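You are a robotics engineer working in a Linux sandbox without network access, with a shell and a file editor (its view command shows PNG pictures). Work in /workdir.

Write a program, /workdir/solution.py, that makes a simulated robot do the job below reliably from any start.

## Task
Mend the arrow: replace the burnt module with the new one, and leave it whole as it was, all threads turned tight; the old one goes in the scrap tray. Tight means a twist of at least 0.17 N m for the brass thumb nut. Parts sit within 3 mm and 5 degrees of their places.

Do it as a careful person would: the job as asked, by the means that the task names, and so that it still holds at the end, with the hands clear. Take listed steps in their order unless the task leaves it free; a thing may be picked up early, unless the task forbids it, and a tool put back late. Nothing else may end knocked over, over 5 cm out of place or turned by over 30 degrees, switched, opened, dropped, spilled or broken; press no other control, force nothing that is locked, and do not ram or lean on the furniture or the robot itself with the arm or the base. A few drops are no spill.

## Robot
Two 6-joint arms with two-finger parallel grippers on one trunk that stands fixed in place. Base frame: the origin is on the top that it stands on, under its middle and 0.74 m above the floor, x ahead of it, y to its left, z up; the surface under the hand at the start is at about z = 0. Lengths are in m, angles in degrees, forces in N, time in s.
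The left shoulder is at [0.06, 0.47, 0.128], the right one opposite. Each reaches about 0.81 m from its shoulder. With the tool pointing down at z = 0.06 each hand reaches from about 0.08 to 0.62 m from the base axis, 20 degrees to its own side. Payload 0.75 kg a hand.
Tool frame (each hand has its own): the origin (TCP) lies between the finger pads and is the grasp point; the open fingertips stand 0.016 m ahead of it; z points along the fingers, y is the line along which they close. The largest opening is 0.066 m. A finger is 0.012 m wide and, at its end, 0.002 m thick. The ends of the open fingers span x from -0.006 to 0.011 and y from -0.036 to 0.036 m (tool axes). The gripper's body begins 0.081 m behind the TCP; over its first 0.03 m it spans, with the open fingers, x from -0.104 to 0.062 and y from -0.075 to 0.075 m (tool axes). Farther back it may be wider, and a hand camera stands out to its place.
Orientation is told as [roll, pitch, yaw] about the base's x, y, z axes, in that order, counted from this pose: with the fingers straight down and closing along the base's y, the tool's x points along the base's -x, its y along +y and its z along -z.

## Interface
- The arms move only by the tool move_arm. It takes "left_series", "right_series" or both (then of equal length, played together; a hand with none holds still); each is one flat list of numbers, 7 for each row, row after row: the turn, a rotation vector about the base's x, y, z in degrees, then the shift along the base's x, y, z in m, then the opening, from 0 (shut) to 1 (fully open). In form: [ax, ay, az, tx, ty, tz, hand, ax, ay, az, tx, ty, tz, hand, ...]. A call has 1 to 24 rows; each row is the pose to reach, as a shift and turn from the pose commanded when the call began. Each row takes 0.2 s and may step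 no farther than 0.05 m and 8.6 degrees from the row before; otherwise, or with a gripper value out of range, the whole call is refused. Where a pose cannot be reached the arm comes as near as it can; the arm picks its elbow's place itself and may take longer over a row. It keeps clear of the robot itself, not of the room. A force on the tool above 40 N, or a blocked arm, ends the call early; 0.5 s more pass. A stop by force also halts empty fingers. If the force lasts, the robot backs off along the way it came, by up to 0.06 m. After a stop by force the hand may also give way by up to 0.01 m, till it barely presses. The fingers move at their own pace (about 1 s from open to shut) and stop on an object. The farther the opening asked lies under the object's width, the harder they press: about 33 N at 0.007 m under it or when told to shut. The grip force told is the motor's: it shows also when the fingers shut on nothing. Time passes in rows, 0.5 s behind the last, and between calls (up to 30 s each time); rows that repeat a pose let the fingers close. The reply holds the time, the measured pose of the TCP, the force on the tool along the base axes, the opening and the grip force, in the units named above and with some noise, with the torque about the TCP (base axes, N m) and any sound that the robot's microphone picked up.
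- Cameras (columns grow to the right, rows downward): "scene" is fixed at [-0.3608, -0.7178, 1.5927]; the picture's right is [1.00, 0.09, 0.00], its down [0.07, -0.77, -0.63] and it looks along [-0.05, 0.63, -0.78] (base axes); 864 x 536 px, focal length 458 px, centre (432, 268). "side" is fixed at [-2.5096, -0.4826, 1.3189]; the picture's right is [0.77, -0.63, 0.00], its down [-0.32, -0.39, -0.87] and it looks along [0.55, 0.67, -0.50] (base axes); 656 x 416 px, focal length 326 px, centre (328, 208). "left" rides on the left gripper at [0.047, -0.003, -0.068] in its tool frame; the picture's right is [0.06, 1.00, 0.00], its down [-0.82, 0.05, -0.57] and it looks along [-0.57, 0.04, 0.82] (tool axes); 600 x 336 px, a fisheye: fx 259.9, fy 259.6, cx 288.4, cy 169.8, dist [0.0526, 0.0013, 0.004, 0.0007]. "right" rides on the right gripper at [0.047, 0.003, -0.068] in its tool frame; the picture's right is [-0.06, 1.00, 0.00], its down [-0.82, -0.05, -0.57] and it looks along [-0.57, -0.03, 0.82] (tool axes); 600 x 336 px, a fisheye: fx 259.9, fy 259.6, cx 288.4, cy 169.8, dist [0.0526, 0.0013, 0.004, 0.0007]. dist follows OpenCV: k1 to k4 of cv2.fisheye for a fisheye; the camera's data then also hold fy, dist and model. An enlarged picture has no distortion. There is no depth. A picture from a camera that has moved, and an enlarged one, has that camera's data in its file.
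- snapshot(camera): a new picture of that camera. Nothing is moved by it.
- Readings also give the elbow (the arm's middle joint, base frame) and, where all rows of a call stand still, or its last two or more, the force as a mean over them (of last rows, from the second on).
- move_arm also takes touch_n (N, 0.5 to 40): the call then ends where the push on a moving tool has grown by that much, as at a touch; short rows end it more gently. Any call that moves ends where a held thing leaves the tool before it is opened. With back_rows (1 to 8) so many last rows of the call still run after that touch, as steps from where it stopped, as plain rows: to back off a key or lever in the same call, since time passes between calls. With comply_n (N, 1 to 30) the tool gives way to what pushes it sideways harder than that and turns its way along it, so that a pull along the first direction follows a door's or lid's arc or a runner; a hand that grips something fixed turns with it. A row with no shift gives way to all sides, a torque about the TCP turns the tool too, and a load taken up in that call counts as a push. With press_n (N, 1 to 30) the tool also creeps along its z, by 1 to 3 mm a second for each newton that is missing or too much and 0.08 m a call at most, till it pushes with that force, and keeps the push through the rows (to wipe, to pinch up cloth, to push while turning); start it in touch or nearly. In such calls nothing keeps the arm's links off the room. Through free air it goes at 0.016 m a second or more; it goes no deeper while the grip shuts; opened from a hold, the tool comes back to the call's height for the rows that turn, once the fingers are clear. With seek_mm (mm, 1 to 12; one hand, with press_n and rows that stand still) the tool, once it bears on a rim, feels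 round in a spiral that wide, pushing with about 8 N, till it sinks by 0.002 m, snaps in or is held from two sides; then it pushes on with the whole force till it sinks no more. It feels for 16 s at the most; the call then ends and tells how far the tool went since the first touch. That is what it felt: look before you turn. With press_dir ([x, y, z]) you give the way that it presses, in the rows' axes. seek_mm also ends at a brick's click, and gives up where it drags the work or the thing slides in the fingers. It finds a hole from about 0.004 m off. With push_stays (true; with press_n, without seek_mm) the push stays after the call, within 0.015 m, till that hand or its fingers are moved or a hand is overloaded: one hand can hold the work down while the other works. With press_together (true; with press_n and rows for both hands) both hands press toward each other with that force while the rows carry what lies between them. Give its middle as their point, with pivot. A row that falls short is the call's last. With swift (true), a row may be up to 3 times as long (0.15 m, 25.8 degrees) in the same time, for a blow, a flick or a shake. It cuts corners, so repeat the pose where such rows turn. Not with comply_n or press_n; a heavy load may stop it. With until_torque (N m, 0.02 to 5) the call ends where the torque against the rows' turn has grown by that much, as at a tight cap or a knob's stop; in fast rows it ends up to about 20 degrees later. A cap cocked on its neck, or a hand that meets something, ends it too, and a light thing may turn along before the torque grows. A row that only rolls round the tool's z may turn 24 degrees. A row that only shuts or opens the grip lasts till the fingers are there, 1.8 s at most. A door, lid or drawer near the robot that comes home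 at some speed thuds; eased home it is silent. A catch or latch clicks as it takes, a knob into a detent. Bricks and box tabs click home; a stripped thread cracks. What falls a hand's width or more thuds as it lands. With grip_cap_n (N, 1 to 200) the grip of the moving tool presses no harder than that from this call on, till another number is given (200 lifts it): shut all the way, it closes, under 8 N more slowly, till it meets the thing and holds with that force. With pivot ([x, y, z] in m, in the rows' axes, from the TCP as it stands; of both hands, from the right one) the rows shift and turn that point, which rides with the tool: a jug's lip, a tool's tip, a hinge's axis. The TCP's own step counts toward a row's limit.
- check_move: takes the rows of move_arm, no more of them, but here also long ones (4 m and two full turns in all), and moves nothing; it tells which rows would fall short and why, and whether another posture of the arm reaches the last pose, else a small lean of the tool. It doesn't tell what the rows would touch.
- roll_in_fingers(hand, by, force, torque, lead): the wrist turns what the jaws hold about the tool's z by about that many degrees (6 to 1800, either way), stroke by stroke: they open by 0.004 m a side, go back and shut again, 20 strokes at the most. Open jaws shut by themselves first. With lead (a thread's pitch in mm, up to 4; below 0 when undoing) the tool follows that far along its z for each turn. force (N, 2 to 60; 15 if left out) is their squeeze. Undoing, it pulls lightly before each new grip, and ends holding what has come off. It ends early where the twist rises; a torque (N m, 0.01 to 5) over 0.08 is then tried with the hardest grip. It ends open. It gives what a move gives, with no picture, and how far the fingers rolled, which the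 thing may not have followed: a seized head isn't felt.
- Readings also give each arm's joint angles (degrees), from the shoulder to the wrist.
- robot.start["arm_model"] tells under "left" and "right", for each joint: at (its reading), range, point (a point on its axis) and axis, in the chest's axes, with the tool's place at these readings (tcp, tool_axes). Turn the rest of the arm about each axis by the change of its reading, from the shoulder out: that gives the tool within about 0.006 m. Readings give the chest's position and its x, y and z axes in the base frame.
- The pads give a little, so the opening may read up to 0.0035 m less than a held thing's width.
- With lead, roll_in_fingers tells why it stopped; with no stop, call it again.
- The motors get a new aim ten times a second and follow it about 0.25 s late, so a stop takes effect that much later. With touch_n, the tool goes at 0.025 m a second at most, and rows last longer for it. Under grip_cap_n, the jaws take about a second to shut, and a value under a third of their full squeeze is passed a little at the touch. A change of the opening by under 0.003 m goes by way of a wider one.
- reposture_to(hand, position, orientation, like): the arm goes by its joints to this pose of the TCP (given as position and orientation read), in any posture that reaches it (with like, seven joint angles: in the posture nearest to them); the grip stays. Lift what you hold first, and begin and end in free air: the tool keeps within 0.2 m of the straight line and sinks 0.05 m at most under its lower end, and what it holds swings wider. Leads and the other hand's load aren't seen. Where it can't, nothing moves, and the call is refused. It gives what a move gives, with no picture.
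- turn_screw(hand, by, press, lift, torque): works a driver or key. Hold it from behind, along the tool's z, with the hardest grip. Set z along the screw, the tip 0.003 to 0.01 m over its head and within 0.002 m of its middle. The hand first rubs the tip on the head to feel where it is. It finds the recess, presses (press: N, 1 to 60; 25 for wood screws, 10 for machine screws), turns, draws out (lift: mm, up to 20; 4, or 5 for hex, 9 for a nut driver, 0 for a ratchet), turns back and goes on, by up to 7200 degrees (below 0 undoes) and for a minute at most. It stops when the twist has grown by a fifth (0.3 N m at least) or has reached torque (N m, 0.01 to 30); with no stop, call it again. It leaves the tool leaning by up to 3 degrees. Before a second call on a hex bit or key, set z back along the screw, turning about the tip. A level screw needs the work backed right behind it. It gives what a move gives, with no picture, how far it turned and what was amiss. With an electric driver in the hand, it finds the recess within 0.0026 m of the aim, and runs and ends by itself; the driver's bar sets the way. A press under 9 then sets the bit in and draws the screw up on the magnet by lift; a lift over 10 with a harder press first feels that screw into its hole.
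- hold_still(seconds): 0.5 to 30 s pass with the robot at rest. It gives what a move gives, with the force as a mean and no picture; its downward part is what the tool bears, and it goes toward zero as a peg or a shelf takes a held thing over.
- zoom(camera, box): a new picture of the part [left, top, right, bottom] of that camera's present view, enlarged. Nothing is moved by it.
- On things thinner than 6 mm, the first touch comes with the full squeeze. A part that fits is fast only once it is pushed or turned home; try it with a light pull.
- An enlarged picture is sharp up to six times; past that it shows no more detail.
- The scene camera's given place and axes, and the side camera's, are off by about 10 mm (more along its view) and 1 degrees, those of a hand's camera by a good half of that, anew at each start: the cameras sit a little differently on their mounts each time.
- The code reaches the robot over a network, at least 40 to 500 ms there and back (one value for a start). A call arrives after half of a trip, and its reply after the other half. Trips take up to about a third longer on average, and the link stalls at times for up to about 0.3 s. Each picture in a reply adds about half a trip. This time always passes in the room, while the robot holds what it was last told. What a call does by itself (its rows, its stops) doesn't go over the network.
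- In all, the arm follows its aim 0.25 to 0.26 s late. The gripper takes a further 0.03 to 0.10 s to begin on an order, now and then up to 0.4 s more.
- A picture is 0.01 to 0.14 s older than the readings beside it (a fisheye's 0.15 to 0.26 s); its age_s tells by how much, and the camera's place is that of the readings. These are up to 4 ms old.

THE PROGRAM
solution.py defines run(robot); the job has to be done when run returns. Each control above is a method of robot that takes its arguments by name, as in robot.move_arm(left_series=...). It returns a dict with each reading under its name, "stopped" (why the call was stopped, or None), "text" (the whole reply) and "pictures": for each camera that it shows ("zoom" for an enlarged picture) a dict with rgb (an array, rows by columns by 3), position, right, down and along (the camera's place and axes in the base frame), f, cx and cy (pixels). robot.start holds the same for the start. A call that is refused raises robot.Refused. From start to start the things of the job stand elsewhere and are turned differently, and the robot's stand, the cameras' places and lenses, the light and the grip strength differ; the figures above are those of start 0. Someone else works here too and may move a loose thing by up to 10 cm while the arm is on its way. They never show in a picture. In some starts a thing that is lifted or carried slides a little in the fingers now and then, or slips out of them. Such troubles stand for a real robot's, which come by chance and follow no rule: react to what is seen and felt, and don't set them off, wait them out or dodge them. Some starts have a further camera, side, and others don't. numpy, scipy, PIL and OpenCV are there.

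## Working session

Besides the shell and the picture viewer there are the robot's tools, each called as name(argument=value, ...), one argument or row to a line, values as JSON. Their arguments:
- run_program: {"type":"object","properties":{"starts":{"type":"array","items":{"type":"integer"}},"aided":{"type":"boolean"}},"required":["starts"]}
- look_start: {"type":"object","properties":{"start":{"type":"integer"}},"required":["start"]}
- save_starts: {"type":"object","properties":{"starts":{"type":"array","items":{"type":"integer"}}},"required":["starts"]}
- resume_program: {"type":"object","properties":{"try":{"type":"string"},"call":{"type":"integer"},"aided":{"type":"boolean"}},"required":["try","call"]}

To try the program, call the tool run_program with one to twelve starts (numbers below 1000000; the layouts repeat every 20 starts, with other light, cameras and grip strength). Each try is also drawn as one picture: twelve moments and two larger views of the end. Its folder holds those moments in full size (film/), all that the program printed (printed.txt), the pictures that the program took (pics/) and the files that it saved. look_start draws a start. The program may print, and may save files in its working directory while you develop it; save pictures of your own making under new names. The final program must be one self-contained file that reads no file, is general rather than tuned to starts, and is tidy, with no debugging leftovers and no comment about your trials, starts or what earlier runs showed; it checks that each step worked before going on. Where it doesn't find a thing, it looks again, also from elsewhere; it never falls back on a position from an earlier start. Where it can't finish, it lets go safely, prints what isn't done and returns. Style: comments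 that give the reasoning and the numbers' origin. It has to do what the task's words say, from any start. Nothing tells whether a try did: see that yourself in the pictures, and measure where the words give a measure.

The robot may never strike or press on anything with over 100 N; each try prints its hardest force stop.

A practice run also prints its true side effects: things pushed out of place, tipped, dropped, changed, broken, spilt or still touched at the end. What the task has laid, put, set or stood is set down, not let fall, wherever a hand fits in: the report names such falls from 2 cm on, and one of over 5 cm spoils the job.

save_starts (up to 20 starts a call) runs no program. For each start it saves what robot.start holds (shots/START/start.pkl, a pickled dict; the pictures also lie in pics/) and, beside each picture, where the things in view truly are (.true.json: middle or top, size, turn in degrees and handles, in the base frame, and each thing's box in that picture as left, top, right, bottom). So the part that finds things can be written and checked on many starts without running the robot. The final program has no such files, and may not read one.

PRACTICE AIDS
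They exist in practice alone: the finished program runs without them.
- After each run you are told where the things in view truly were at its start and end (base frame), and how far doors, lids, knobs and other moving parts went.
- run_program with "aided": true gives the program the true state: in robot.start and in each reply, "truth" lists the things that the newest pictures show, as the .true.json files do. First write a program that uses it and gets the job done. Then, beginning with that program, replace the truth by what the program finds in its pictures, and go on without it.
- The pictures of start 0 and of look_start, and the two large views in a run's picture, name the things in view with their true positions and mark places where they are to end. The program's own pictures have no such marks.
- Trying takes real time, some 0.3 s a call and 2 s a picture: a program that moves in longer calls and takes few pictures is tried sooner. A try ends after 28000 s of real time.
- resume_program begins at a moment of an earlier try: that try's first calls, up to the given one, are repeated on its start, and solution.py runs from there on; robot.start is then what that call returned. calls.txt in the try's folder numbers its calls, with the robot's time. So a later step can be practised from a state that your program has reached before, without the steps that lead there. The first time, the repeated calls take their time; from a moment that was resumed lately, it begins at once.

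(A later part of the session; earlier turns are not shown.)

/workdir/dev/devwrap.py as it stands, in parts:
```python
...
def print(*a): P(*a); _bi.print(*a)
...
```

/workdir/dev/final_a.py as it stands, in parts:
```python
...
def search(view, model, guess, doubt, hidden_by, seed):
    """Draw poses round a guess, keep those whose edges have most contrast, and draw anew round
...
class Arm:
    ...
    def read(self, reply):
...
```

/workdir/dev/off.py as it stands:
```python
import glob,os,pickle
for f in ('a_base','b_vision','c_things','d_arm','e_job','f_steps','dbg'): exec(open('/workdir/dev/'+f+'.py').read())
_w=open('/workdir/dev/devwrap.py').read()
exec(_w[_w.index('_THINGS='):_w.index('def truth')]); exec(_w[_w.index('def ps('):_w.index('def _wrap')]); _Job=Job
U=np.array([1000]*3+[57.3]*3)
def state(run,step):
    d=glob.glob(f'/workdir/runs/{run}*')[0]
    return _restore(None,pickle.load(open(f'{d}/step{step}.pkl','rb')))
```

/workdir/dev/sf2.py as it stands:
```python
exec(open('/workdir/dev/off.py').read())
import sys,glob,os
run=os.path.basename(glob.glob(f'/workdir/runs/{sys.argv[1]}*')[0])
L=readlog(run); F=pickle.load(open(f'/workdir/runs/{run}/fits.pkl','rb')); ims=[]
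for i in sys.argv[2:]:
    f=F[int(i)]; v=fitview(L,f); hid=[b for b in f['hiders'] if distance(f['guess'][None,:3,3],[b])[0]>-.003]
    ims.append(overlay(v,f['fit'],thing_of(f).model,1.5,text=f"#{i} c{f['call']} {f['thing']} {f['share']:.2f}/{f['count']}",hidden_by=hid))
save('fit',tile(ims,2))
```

```bash
cd /workdir/dev; cat dbg.py; ls /workdir/pics | head
```

```text
import pickle, cv2, numpy as np
np.set_printoptions(suppress=True,linewidth=200,precision=2)
def save(n,img): cv2.imwrite('/workdir/pics/'+n+'.png',np.ascontiguousarray(img[...,::-1]))
def readlog(run):
    L=pickle.load(open(f'/workdir/runs/{run}/log.pkl','rb'))
    for n,kw,r in L:
        for c,p in r['pictures'].items(): p['rgb']=cv2.imdecode(p['rgb'],1)
    return L
def tile(ims,cols):
    h=max(i.shape[0] for i in ims); w=max(i.shape[1] for i in ims)
    o=np.zeros((h*((len(ims)+cols-1)//cols),w*min(cols,len(ims)),3),np.uint8)
    for k,i in enumerate(ims): o[k//cols*h:k//cols*h+i.shape[0],k%cols*w:k%cols*w+i.shape[1]]=i
    return o
def overlay(view,pose,model,sc=1.0,img=None,text='',col=(255,0,255),hidden_by=()):
    if img is None:
        img=np.clip(view.rgb*210,0,255).astype(np.uint8); img[view.masked,2]=90
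        img=cv2.resize(img,None,fx=sc,fy=sc,interpolation=cv2.INTER_CUBIC)
    if model is not None:
        rows=model(apply(inverse(pose),view.pose[:3,3])); P=apply(pose,rows[:,:3]); uv=view.pixels(P); ok=view.shows(uv)
        for box in hidden_by: ok&=~behind_box(view.pose[:3,3],P,*box,margin=.0015)
        if ok.any():
            rows=rows[ok]; uv=uv[ok]
            q,n,w=seek_edges(view,inverse(view.pose)@pose,rows,0.006*view.focal[0]); good=(abs(((q-uv)*n).sum(1))/view.focal[0]<.004)&(w>.2)
            for p,g in zip((uv+.5)*sc-.5,good): cv2.circle(img,tuple(np.round(p*16).astype(int)),14,(0,255,0) if g else col,-1,cv2.LINE_AA,4)
    if text: cv2.putText(img,text,(4,img.shape[0]-6),0,.45,(255,255,0),1,cv2.LINE_AA)
    return img
def bundle(items,make,p0,sig,reaches=(.03,.02,.012,.008,.006,.006),posesig=(.01,.01,.01,.1,.1,.1)):
    # items: [views, pose, hidden(pose)->boxes, tag]; make(p,tag)->model ; rows must keep their count for fixed eye
    from scipy.optimize import least_squares
    names=list(p0); p=np.array([p0[k] for k in names],float); pp=p.copy(); sg=np.array([sig.get(k,5.) if isinstance(sig,dict) else sig for k in names])
    D=lambda p:dict(zip(names,p))
    for ang in reaches:
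        F=[]
        for k,(views,pose,hid,tag) in enumerate(items):
            for v in views:
                eye=apply(inverse(pose),v.pose[:3,3]); rows=make(D(p),tag)(eye); P=apply(pose,rows[:,:3]); keep=v.shows(v.pixels(P))
                for box in hid(pose): keep&=~behind_box(v.pose[:3,3],P,*box,margin=.001)
                if not keep.any(): continue
                spot,nrm,w=seek_edges(v,inverse(v.pose)@pose,rows[keep],ang*v.focal[0])
                G=[]
                for j in range(len(p)):
                    r2=make(D(p+np.eye(len(p))[j]*1e-3),tag)(eye)
                    G.append((r2[keep,:3]-rows[keep,:3])/1e-3 if len(r2)==len(rows) and abs(r2[:,:3]-rows[:,:3]).max()<1e-4 else np.zeros((keep.sum(),3)))
                F.append((k,v,rows[keep,:3],np.array(G),spot,nrm,w))
        n=len(p); x=np.zeros(n+6*len(items))
        def res(f,dp,six):
            k,v,P,G,spot,nrm,w=f
            return ((v.pixels(apply(items[k][1]@nudge(six),P+np.einsum('j,jni->ni',dp,G)))-spot)*nrm).sum(1)/v.focal[0]
        Js=[];rs=[]
        for f in F:
            r0=res(f,np.zeros(n),np.zeros(6)); J=np.zeros((len(r0),len(x)))
            for j in range(n): J[:,j]=(res(f,np.eye(n)[j]*1e-3,np.zeros(6))-r0)/1e-3
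            for j in range(6): J[:,n+6*f[0]+j]=(res(f,np.zeros(n),np.eye(6)[j]*1e-6)-r0)/1e-6
            Js.append(J); rs.append(r0)
        J=np.vstack(Js); r0=np.concatenate(rs); w0=np.concatenate([f[-1] for f in F]); pr=np.r_[1/sg**2,np.tile(1/np.array(posesig)**2,len(items))]; x0=np.r_[p-pp,np.zeros(len(x)-n)]
        for it in range(8):
            r=r0+J@x; sc=max(.002,ang/(1+it*.5)); w=w0/(1+(r/sc)**2)**2/sc**2/5; H=J.T@(J*w[:,None])+np.diag(pr)
            x=x-np.linalg.solve(H,J.T@(w*r)+pr*(x+x0))
        p=p+x[:n]
        for k in range(len(items)): items[k][1]=items[k][1]@nudge(x[n+6*k:n+6*k+6])
    r=r0+J@x; print('share',((abs(r)<.004)&(w0>.2)).mean(),'rms',np.sqrt(np.median(r[w0>.2]**2))*1.48)
    s=np.sqrt(np.diag(np.linalg.inv(H)))[:n]; print('  '.join(f'{k}={v:.2f}±{e:.2f}' for k,v,e in zip(names,p,s)))
    return D(p)
def views_of(run,arms,kinds=('snapshot',),first=0):
    out=[]
    for c,(n,k,r) in enumerate(readlog(run)):
        if n=='move_arm':
            for A in arms: A.read(r)
        if n in kinds and k['camera'] in('left','right') and c>=first:
            A=arms[k['camera']=='right']; v=View(r['pictures']['zoom' if n=='zoom' else A.side],getattr(A,'white',np.array([212.,210,184]))); v.pose=A.pose@A.mount; v.q=A.q; v.side=A.side; v.call=c; v.opening=A.opening; v.tool=A.pose; v.truth=r.get('truth'); mask_fingers(v,A.mount,A.opening); out.append(v)
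    return out
def layouts():
    import json,glob; out=[]
    for s in range(20):
        T={}
        for f in glob.glob(f'/workdir/shots/{s}/pics/*.true.json'):
            d=json.load(open(f)); d=d if isinstance(d,list) else d.get('things',d)
            T.update({t['name']:flat(*t['centre'][:2],t['yaw']*DEG) for t in d if 'centre' in t})
        out.append(T)
    return out
class Start:
    def __init__(s,k): s.start=pickle.load(open(f'/workdir/shots/{k}/start.pkl','rb'))
def fitview(L,f):
    n,k,r=L[f['call']]; v=View(r['pictures']['zoom' if n=='zoom' else f['side']],f['white']); v.pose=f['pose']; v.doubt=f['doubt']; mask_fingers(v,f['mount'],f['opening']); return v
def thing_of(f):
    t={t.name:t for t in (Board(Hood(Board.HOOD if f.get('hooded',True) else None)),Tray(),NewModule(),Nut(),Hood(),BurntModule())}[f['thing']]; t.__dict__.update(f.get('attrs',{})); return t
def crop_overlay(v,pose,thing,sc=4,half=None,text='',hidden_by=()):
    img=overlay(v,pose,thing.model,sc,hidden_by=hidden_by)
    rows=thing.model(apply(inverse(pose),v.pose[:3,3])); uv=v.pixels(apply(pose,rows[:,:3])); c=(uv.min(0)+uv.max(0))/2; h=half or int((uv.max(0)-uv.min(0)).max()/2*1.25+6)
    img=cv2.copyMakeBorder(img,2000,2000,2000,2000,0); x,y=(np.clip(c,0,600)*sc+2000).astype(int); h=min(int(h*sc),1500)
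    img=cv2.resize(img[y-h:y+h,x-h:x+h],(440,440),interpolation=cv2.INTER_AREA); cv2.putText(img,text,(4,432),0,.5,(255,255,0),1,cv2.LINE_AA); return img
a.png
all_scene.png
b.png
fit.png
leaf.png
m.png
m2.png
m_004_start16.png
m_004_start2.png
m_004_start5.png
```

```bash
cd /workdir/dev; python3 sf2.py 053_start717 62 64 66 72 && cp ../pics/fit.png ../pics/fit_a.png; python3 sf2.py 053_start715 170 172 173 174
```

```text
(no output)
```

View /workdir/pics/fit_a.png

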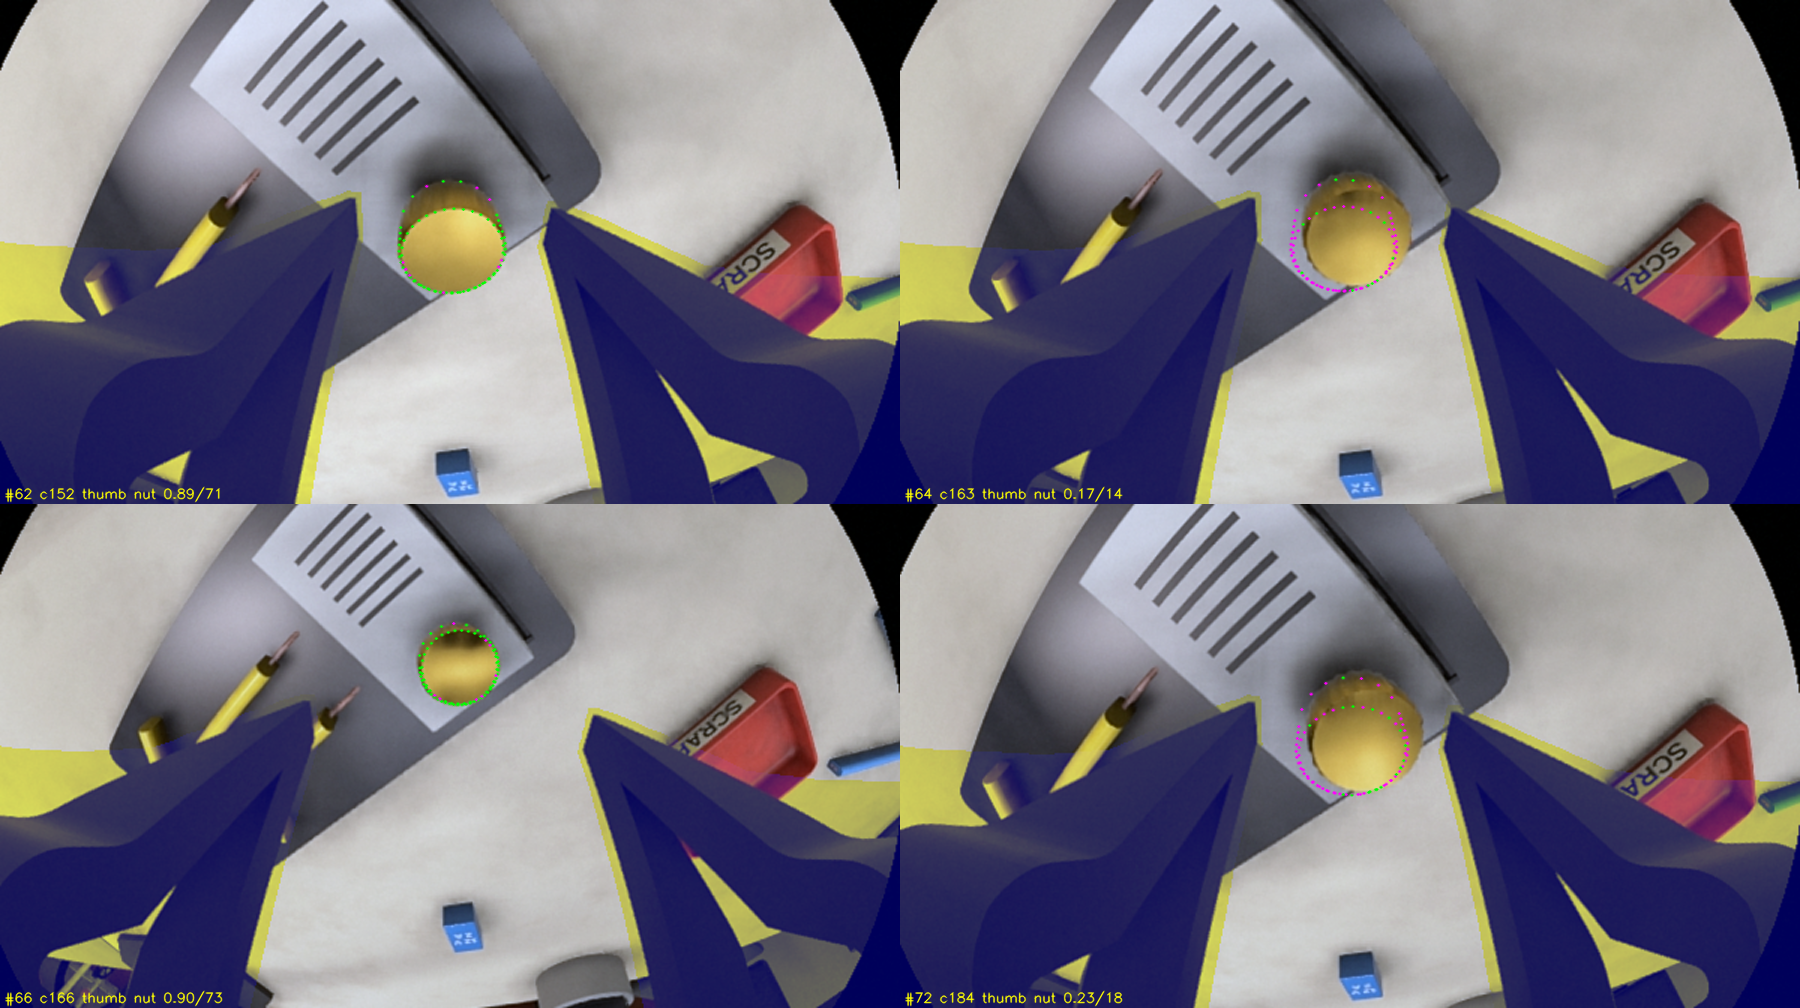

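View /workdir/pics/fit.png

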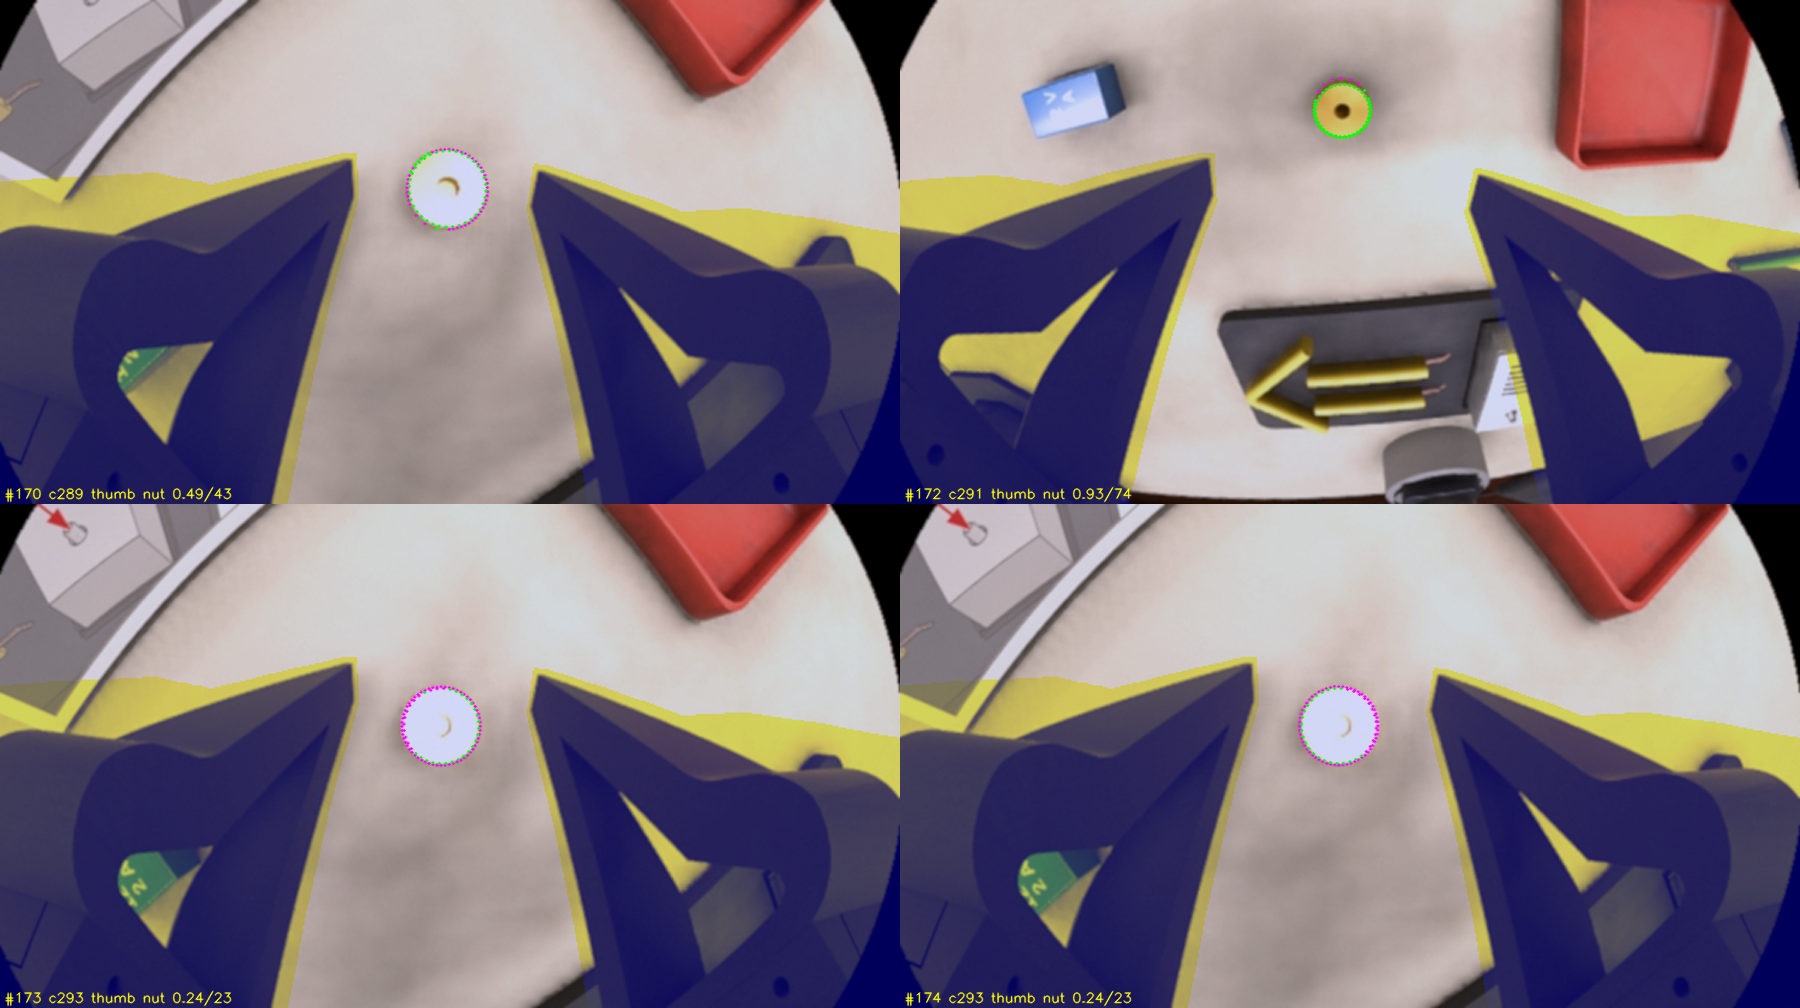

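```bash
cd /workdir/dev; cat > t87.py <<'EOF'
import re,glob,numpy as np,sys
np.set_printoptions(precision=2,suppress=True)
step,name=sys.argv[1:3]
for d in sorted(glob.glob('/workdir/runs/04[5-7]_start*')+glob.glob('/workdir/runs/05[3-9]_start*')):
    try: T=open(d+'/trace.txt').read()
    except: continue
    if '===== '+step not in T: continue
    L=T.split('===== '+step)[1].split('=====')[0].split('\n')
    for i,l in enumerate(L):
        if 'set_down' in l and 'over_seat' in L[i-1]:
            after=np.array(re.search(r'load \(([-\d.]+),([-\d.]+),([-\d.]+)',l).groups(),float)
            j=i-1; ov=np.array(re.search(r'\[([^\]]*)\]\s*(<\d+s>)?\s*$',L[j]).group(1).split(),float)
            s=max(k for k in range(j) if 'sign' in L[k]); b=np.array(re.search(r'\(([-\d.]+),([-\d.]+),([-\d.]+),y([-\d.]+)',L[s]).groups(),float)
            n=max(k for k in range(j) if name in L[k] and 'fit#' in L[k]); before=np.array(re.search(r'\(([-\d.]+),([-\d.]+),([-\d.]+)',L[n]).groups(),float)
            c,sn=np.cos(np.radians(b[3])),np.sin(np.radians(b[3]))
            st=(after-before)[:2]; stray=np.array([c*st[0]+sn*st[1],-sn*st[0]+c*st[1]]); tot=ov[:2]+stray
            k=next((k for k in range(i,min(i+12,len(L))) if 'over_seat' in L[k] or 'off_seat' in L[k]),None)
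            res=L[k].split('_seat')[1] if k else L[i+2]
            print(d[-12:],'aligned',ov[[0,1,2,5]],'total',tot,'z %.1f'%(ov[2]+after[2]-before[2]),res[:62],'FAIL' if k and 'Trying' in L[k+1] else '')
EOF
python3 t87.py fit_hood hood; echo; python3 t87.py fit_module "new module"
```

```text
045_start400 aligned [-0.21  0.62 10.58  0.24] total [0.53 1.58] z -0.5  [ 0.32  1.12 -0.36  0.11  0.05  0.26]  
045_start401 aligned [0.04 0.27 9.22 0.17] total [-0.57  1.57] z 2.0  [-0.6   1.57  2.24  1.06  0.85 -0.16]  FAIL
045_start401 aligned [ 0.09 -0.23 10.51  0.08] total [-0.04  1.43] z 4.6  [-0.33  1.54  2.14  1.01 -0.01 -0.42]  FAIL
045_start401 aligned [-0.48  0.36 10.93  0.08] total [0.49 1.23] z 2.7  [ 0.53  1.23  1.03  1.91  0.38 -0.08]  
045_start402 aligned [ 0.22  0.2  10.08 -0.01] total [-0.04  0.86] z -0.2  [ 0.05  0.48 -0.4   0.45 -0.09  0.08]  
045_start403 aligned [ 0.6  -0.47  8.45  0.02] total [ 0.47 -0.04] z 0.2  [ 0.31 -0.34  0.11 -0.03  0.08 -0.16]  
045_start404 aligned [ 0.54 -0.31 10.89 -0.32] total [1.9  1.24] z 3.1  [ 1.98  1.1   3.16  0.27 -0.67 -0.5 ]  FAIL
045_start404 aligned [ 0.08 -0.44 11.17 -0.26] total [0.5  0.05] z -0.0  [ 0.46 -0.05 -0.33  0.28  0.31 -0.03]  
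045_start405 aligned [ 0.41 -0.09 10.34 -0.07] total [0.38 0.01] z -0.2  [ 0.61 -0.19 -0.75 -0.04 -0.07  0.08]  
045_start406 aligned [ 0.14 -0.09 11.56 -0.16] total [-0.06  0.64] z -0.1  [ 0.    0.64 -0.17  0.21 -0.04  0.03]  
045_start407 aligned [ 0.1  -0.66 10.75 -0.07] total [ 0.7  -0.59] z -0.1  [ 0.46 -0.13 -0.41  0.32  0.11 -0.07]  
045_start408 aligned [-0.3  -0.1   9.94  0.05] total [ 1.63 -1.04] z 3.3  [ 1.82 -1.03  3.13  0.61 -0.47 -0.24]  FAIL
045_start408 aligned [ 0.03 -0.61  9.69  0.04] total [ 0.27 -0.43] z 0.8  [ 0.4  -0.16 -0.39  0.3   0.03  0.04]  
045_start409 aligned [-0.2   0.06  8.58 -0.07] total [0.94 0.32] z -0.2  [ 0.57  0.09 -0.21  0.18 -0.31 -0.11]  
045_start410 aligned [ 0.66 -0.35 12.9   0.17] total [0.09 0.1 ] z 1.3  [-0.33  0.12  0.65  0.71  0.    0.21]  
045_start419 aligned [ 0.34 -0.13 12.24  0.06] total [0.79 0.12] z -0.1  [-0.06  0.08 -0.06  0.42 -0.11  0.13]  
046_start511 aligned [-0.46 -0.24  8.82  0.22] total [0.05 0.55] z -0.3  [ 0.03  0.55 -0.23  0.31 -0.06  0.16]  
046_start512 aligned [ 0.07  0.02 10.9   0.14] total [0.63 0.11] z -0.5  [ 0.45  0.13 -0.36  0.18  0.14 -0.2 ]  
046_start513 aligned [ 0.51 -0.09 12.16 -0.25] total [0.84 0.18] z -0.2  [ 0.54  0.01 -0.38  0.25  0.23 -0.04]  
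046_start514 aligned [ 0.35 -0.65  9.59  0.06] total [ 0.78 -0.18] z 2.7  [ 0.36 -0.16 -0.05  0.19 -0.1   0.06]  
046_start515 aligned [-0.05  0.33 12.47  0.13] total [-0.86  0.59] z 1.2  [-0.66  0.34 -0.35  0.3   0.31  0.04]  
046_start516 aligned [-0.02 -0.02 10.71 -0.23] total [0.34 0.24] z -0.3  [ 0.12 -0.13 -0.2   0.16 -0.26 -0.33]  
046_start517 aligned [-0.13 -0.12  9.03  0.15] total [0.31 0.66] z -0.4  [ 0.47  0.3  -0.39  0.22 -0.16  0.24]  
046_start518 aligned [-0.06 -0.3  11.89  0.42] total [0.03 0.3 ] z 0.5  [ 0.15  0.21 -0.05  0.06 -0.11  0.25]  
046_start521 aligned [0.12 0.23 9.39 0.11] total [ 0.5  -0.11] z -0.1  [ 0.56  0.11 -0.24  0.24  0.05  0.13]  
046_start526 aligned [-0.03  0.09 10.57  0.12] total [-0.45  0.84] z -0.2  [-0.01  0.88 -0.39  0.41 -0.63  0.26]  
046_start529 aligned [-0.46 -0.32 10.57 -0.16] total [0.39 0.08] z 0.3  [ 0.43  0.14 -0.32  0.32 -0.01 -0.1 ]  
047_start514 aligned [-0.57 -0.07 10.62 -0.27] total [ 0.23 -0.02] z 0.5  [ 0.06 -0.2   0.02  0.01 -0.18 -0.36]  
047_start518 aligned [ 0.2  -0.12 10.92 -0.02] total [-0.89  0.79] z -0.4  [-0.72  0.5  -0.09  0.07 -0.11 -0.09]  
047_start520 aligned [ 0.08 -0.08  9.88  0.08] total [0.96 2.31] z 2.5  [ 0.58  1.77  1.1   1.95 -0.27  0.02]  
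047_start521 aligned [ 0.13  0.42 11.37  0.23] total [-0.12  0.73] z -0.2  [ 0.3   0.87 -0.14  0.21 -0.24  0.27]  
047_start540 aligned [-0.01  0.2  10.8   0.27] total [0.07 0.69] z -0.9  [-0.    0.63 -0.49  0.04  0.06  0.  ]  
047_start554 aligned [ 0.35 -0.35 12.19 -0.04] total [5.39 1.73] z 7.4  [ 4.71  0.6   7.44 -5.07 -1.34 -0.1 ]  FAIL
047_start554 aligned [-0.38  0.07 10.35 -0.11] total [0.28 1.03] z 1.6  [0.37 0.71 0.03 0.03 0.19 0.09]  
047_start560 aligned [ 0.09 -0.52 11.14 -0.07] total [0.33 0.11] z -0.6  [ 0.35  0.13 -0.29  0.16  0.3   0.01]  
047_start571 aligned [ 0.6  -0.49  9.48 -0.07] total [ 0.3  -0.48] z 0.5  [ 0.4  -0.29 -0.05  0.21 -0.52 -0.08]  
053_start701 aligned [-0.27 -0.24 12.05  0.17] total [0.72 0.93] z 1.1  [-0.2   0.56  1.1   0.28  0.15  0.15]  
053_start702 aligned [-0.72  0.02 11.26  0.02] total [-0.09  0.38] z -0.3  [ 0.68  1.09 -0.69  0.35 -0.07  0.01]  
053_start703 aligned [-0.6  -0.16  8.86  0.  ] total [-0.74 -0.01] z 0.1  [-0.58  0.14  0.98  0.31 -0.03  0.01]  
053_start707 aligned [ 0.15 -0.2  10.13 -0.33] total [0.14 1.1 ] z -0.1  [ 0.4   0.83 -0.18  0.04  0.04 -0.07]  
053_start710 aligned [-0.09  0.11 11.14 -0.  ] total [-0.04 -0.02] z 1.6  [ 0.16  0.3   0.98  0.81 -0.05 -0.09]  
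053_start711 aligned [ 0.07 -0.39 12.23 -0.12] total [ 0.18 -0.09] z 0.0  [ 0.42 -0.02 -0.    0.52  0.11 -0.09]  
053_start712 aligned [-0.2   0.01 12.47  0.2 ] total [ 5.41 -1.89] z 8.2  [ 5.45 -2.97  8.54 -3.72 -1.52 -0.1 ]  FAIL
053_start712 aligned [-0.23  0.12 10.52 -0.38] total [0.05 0.17] z -0.3  [ 0.13  0.53 -0.27  0.29 -0.41 -0.04]  
053_start713 aligned [-0.51  0.18 10.21 -0.09] total [1.97 0.7 ] z 3.3  [ 1.94  0.64  3.24  0.19 -0.99 -0.26]  FAIL
053_start713 aligned [ 0.45  0.42 10.28 -0.1 ] total [5.18 0.38] z 7.9  [ 5.05 -1.43  8.27 -3.81 -1.76 -0.08]  FAIL
053_start713 aligned [0.03 0.3  9.25 0.38] total [-0.23  0.63] z 0.6  [-0.15  0.74  0.67  0.95  0.1   0.37]  
053_start716 aligned [0.2  0.23 9.76 0.18] total [0.69 0.08] z 2.4  [ 0.34 -0.15  0.27  0.05 -0.31 -0.01]  
053_start719 aligned [-0.    0.14 10.9   0.18] total [0.51 0.19] z -0.1  [ 0.59  0.73 -0.58  0.27  0.18  0.14]  

045_start400 aligned [-0.12  0.7   7.92  0.53] total [0.98 1.72] z 3.6  new module [ 0.04  0.82 -0.12  0.26  0.06  0.47]  
045_start409 aligned [-0.51 -0.45  8.39  0.31] total [4.51 0.25] z 5.1  [ 5.77  1.    4.76 -0.28 -1.84  0.26]  FAIL
046_start512 aligned [ 0.08  0.13 10.08  0.07] total [ 0.29 -0.27] z 3.4  new module [ 0.    0.1   0.15 -0.42 -0.1   0.29]  
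046_start514 aligned [-0.38  0.54  9.4   0.1 ] total [1.17 1.23] z 3.7  [ 6.96  1.04  4.68  0.72 -0.81  0.17]  FAIL
046_start514 aligned [-0.03  0.14 10.37  0.33] total [2.23 0.88] z 4.1  [ 7.64  1.2   4.67  0.71 -0.68  0.3 ]  FAIL
046_start515 aligned [0.15 0.19 9.5  0.  ] total [0.53 0.61] z 1.5  new module [ 0.03  0.9  -0.35  0.04 -0.06  0.19]  
047_start521 aligned [ 0.16  0.64  7.53 -0.16] total [1.64 1.67] z 4.3  new module [-0.21  0.39  0.43  0.48  0.07 -0.32]  
053_start701 aligned [-0.3  -0.22  7.1  -0.  ] total [1.36 1.72] z 4.3  new module [ 0.01 -0.1   0.37 -0.58 -0.01 -0.11]  
053_start703 aligned [-0.29  0.69  7.99  0.16] total [0.39 5.83] z 4.9  [0.6  7.31 4.07 2.7  0.03 0.06]  FAIL
```

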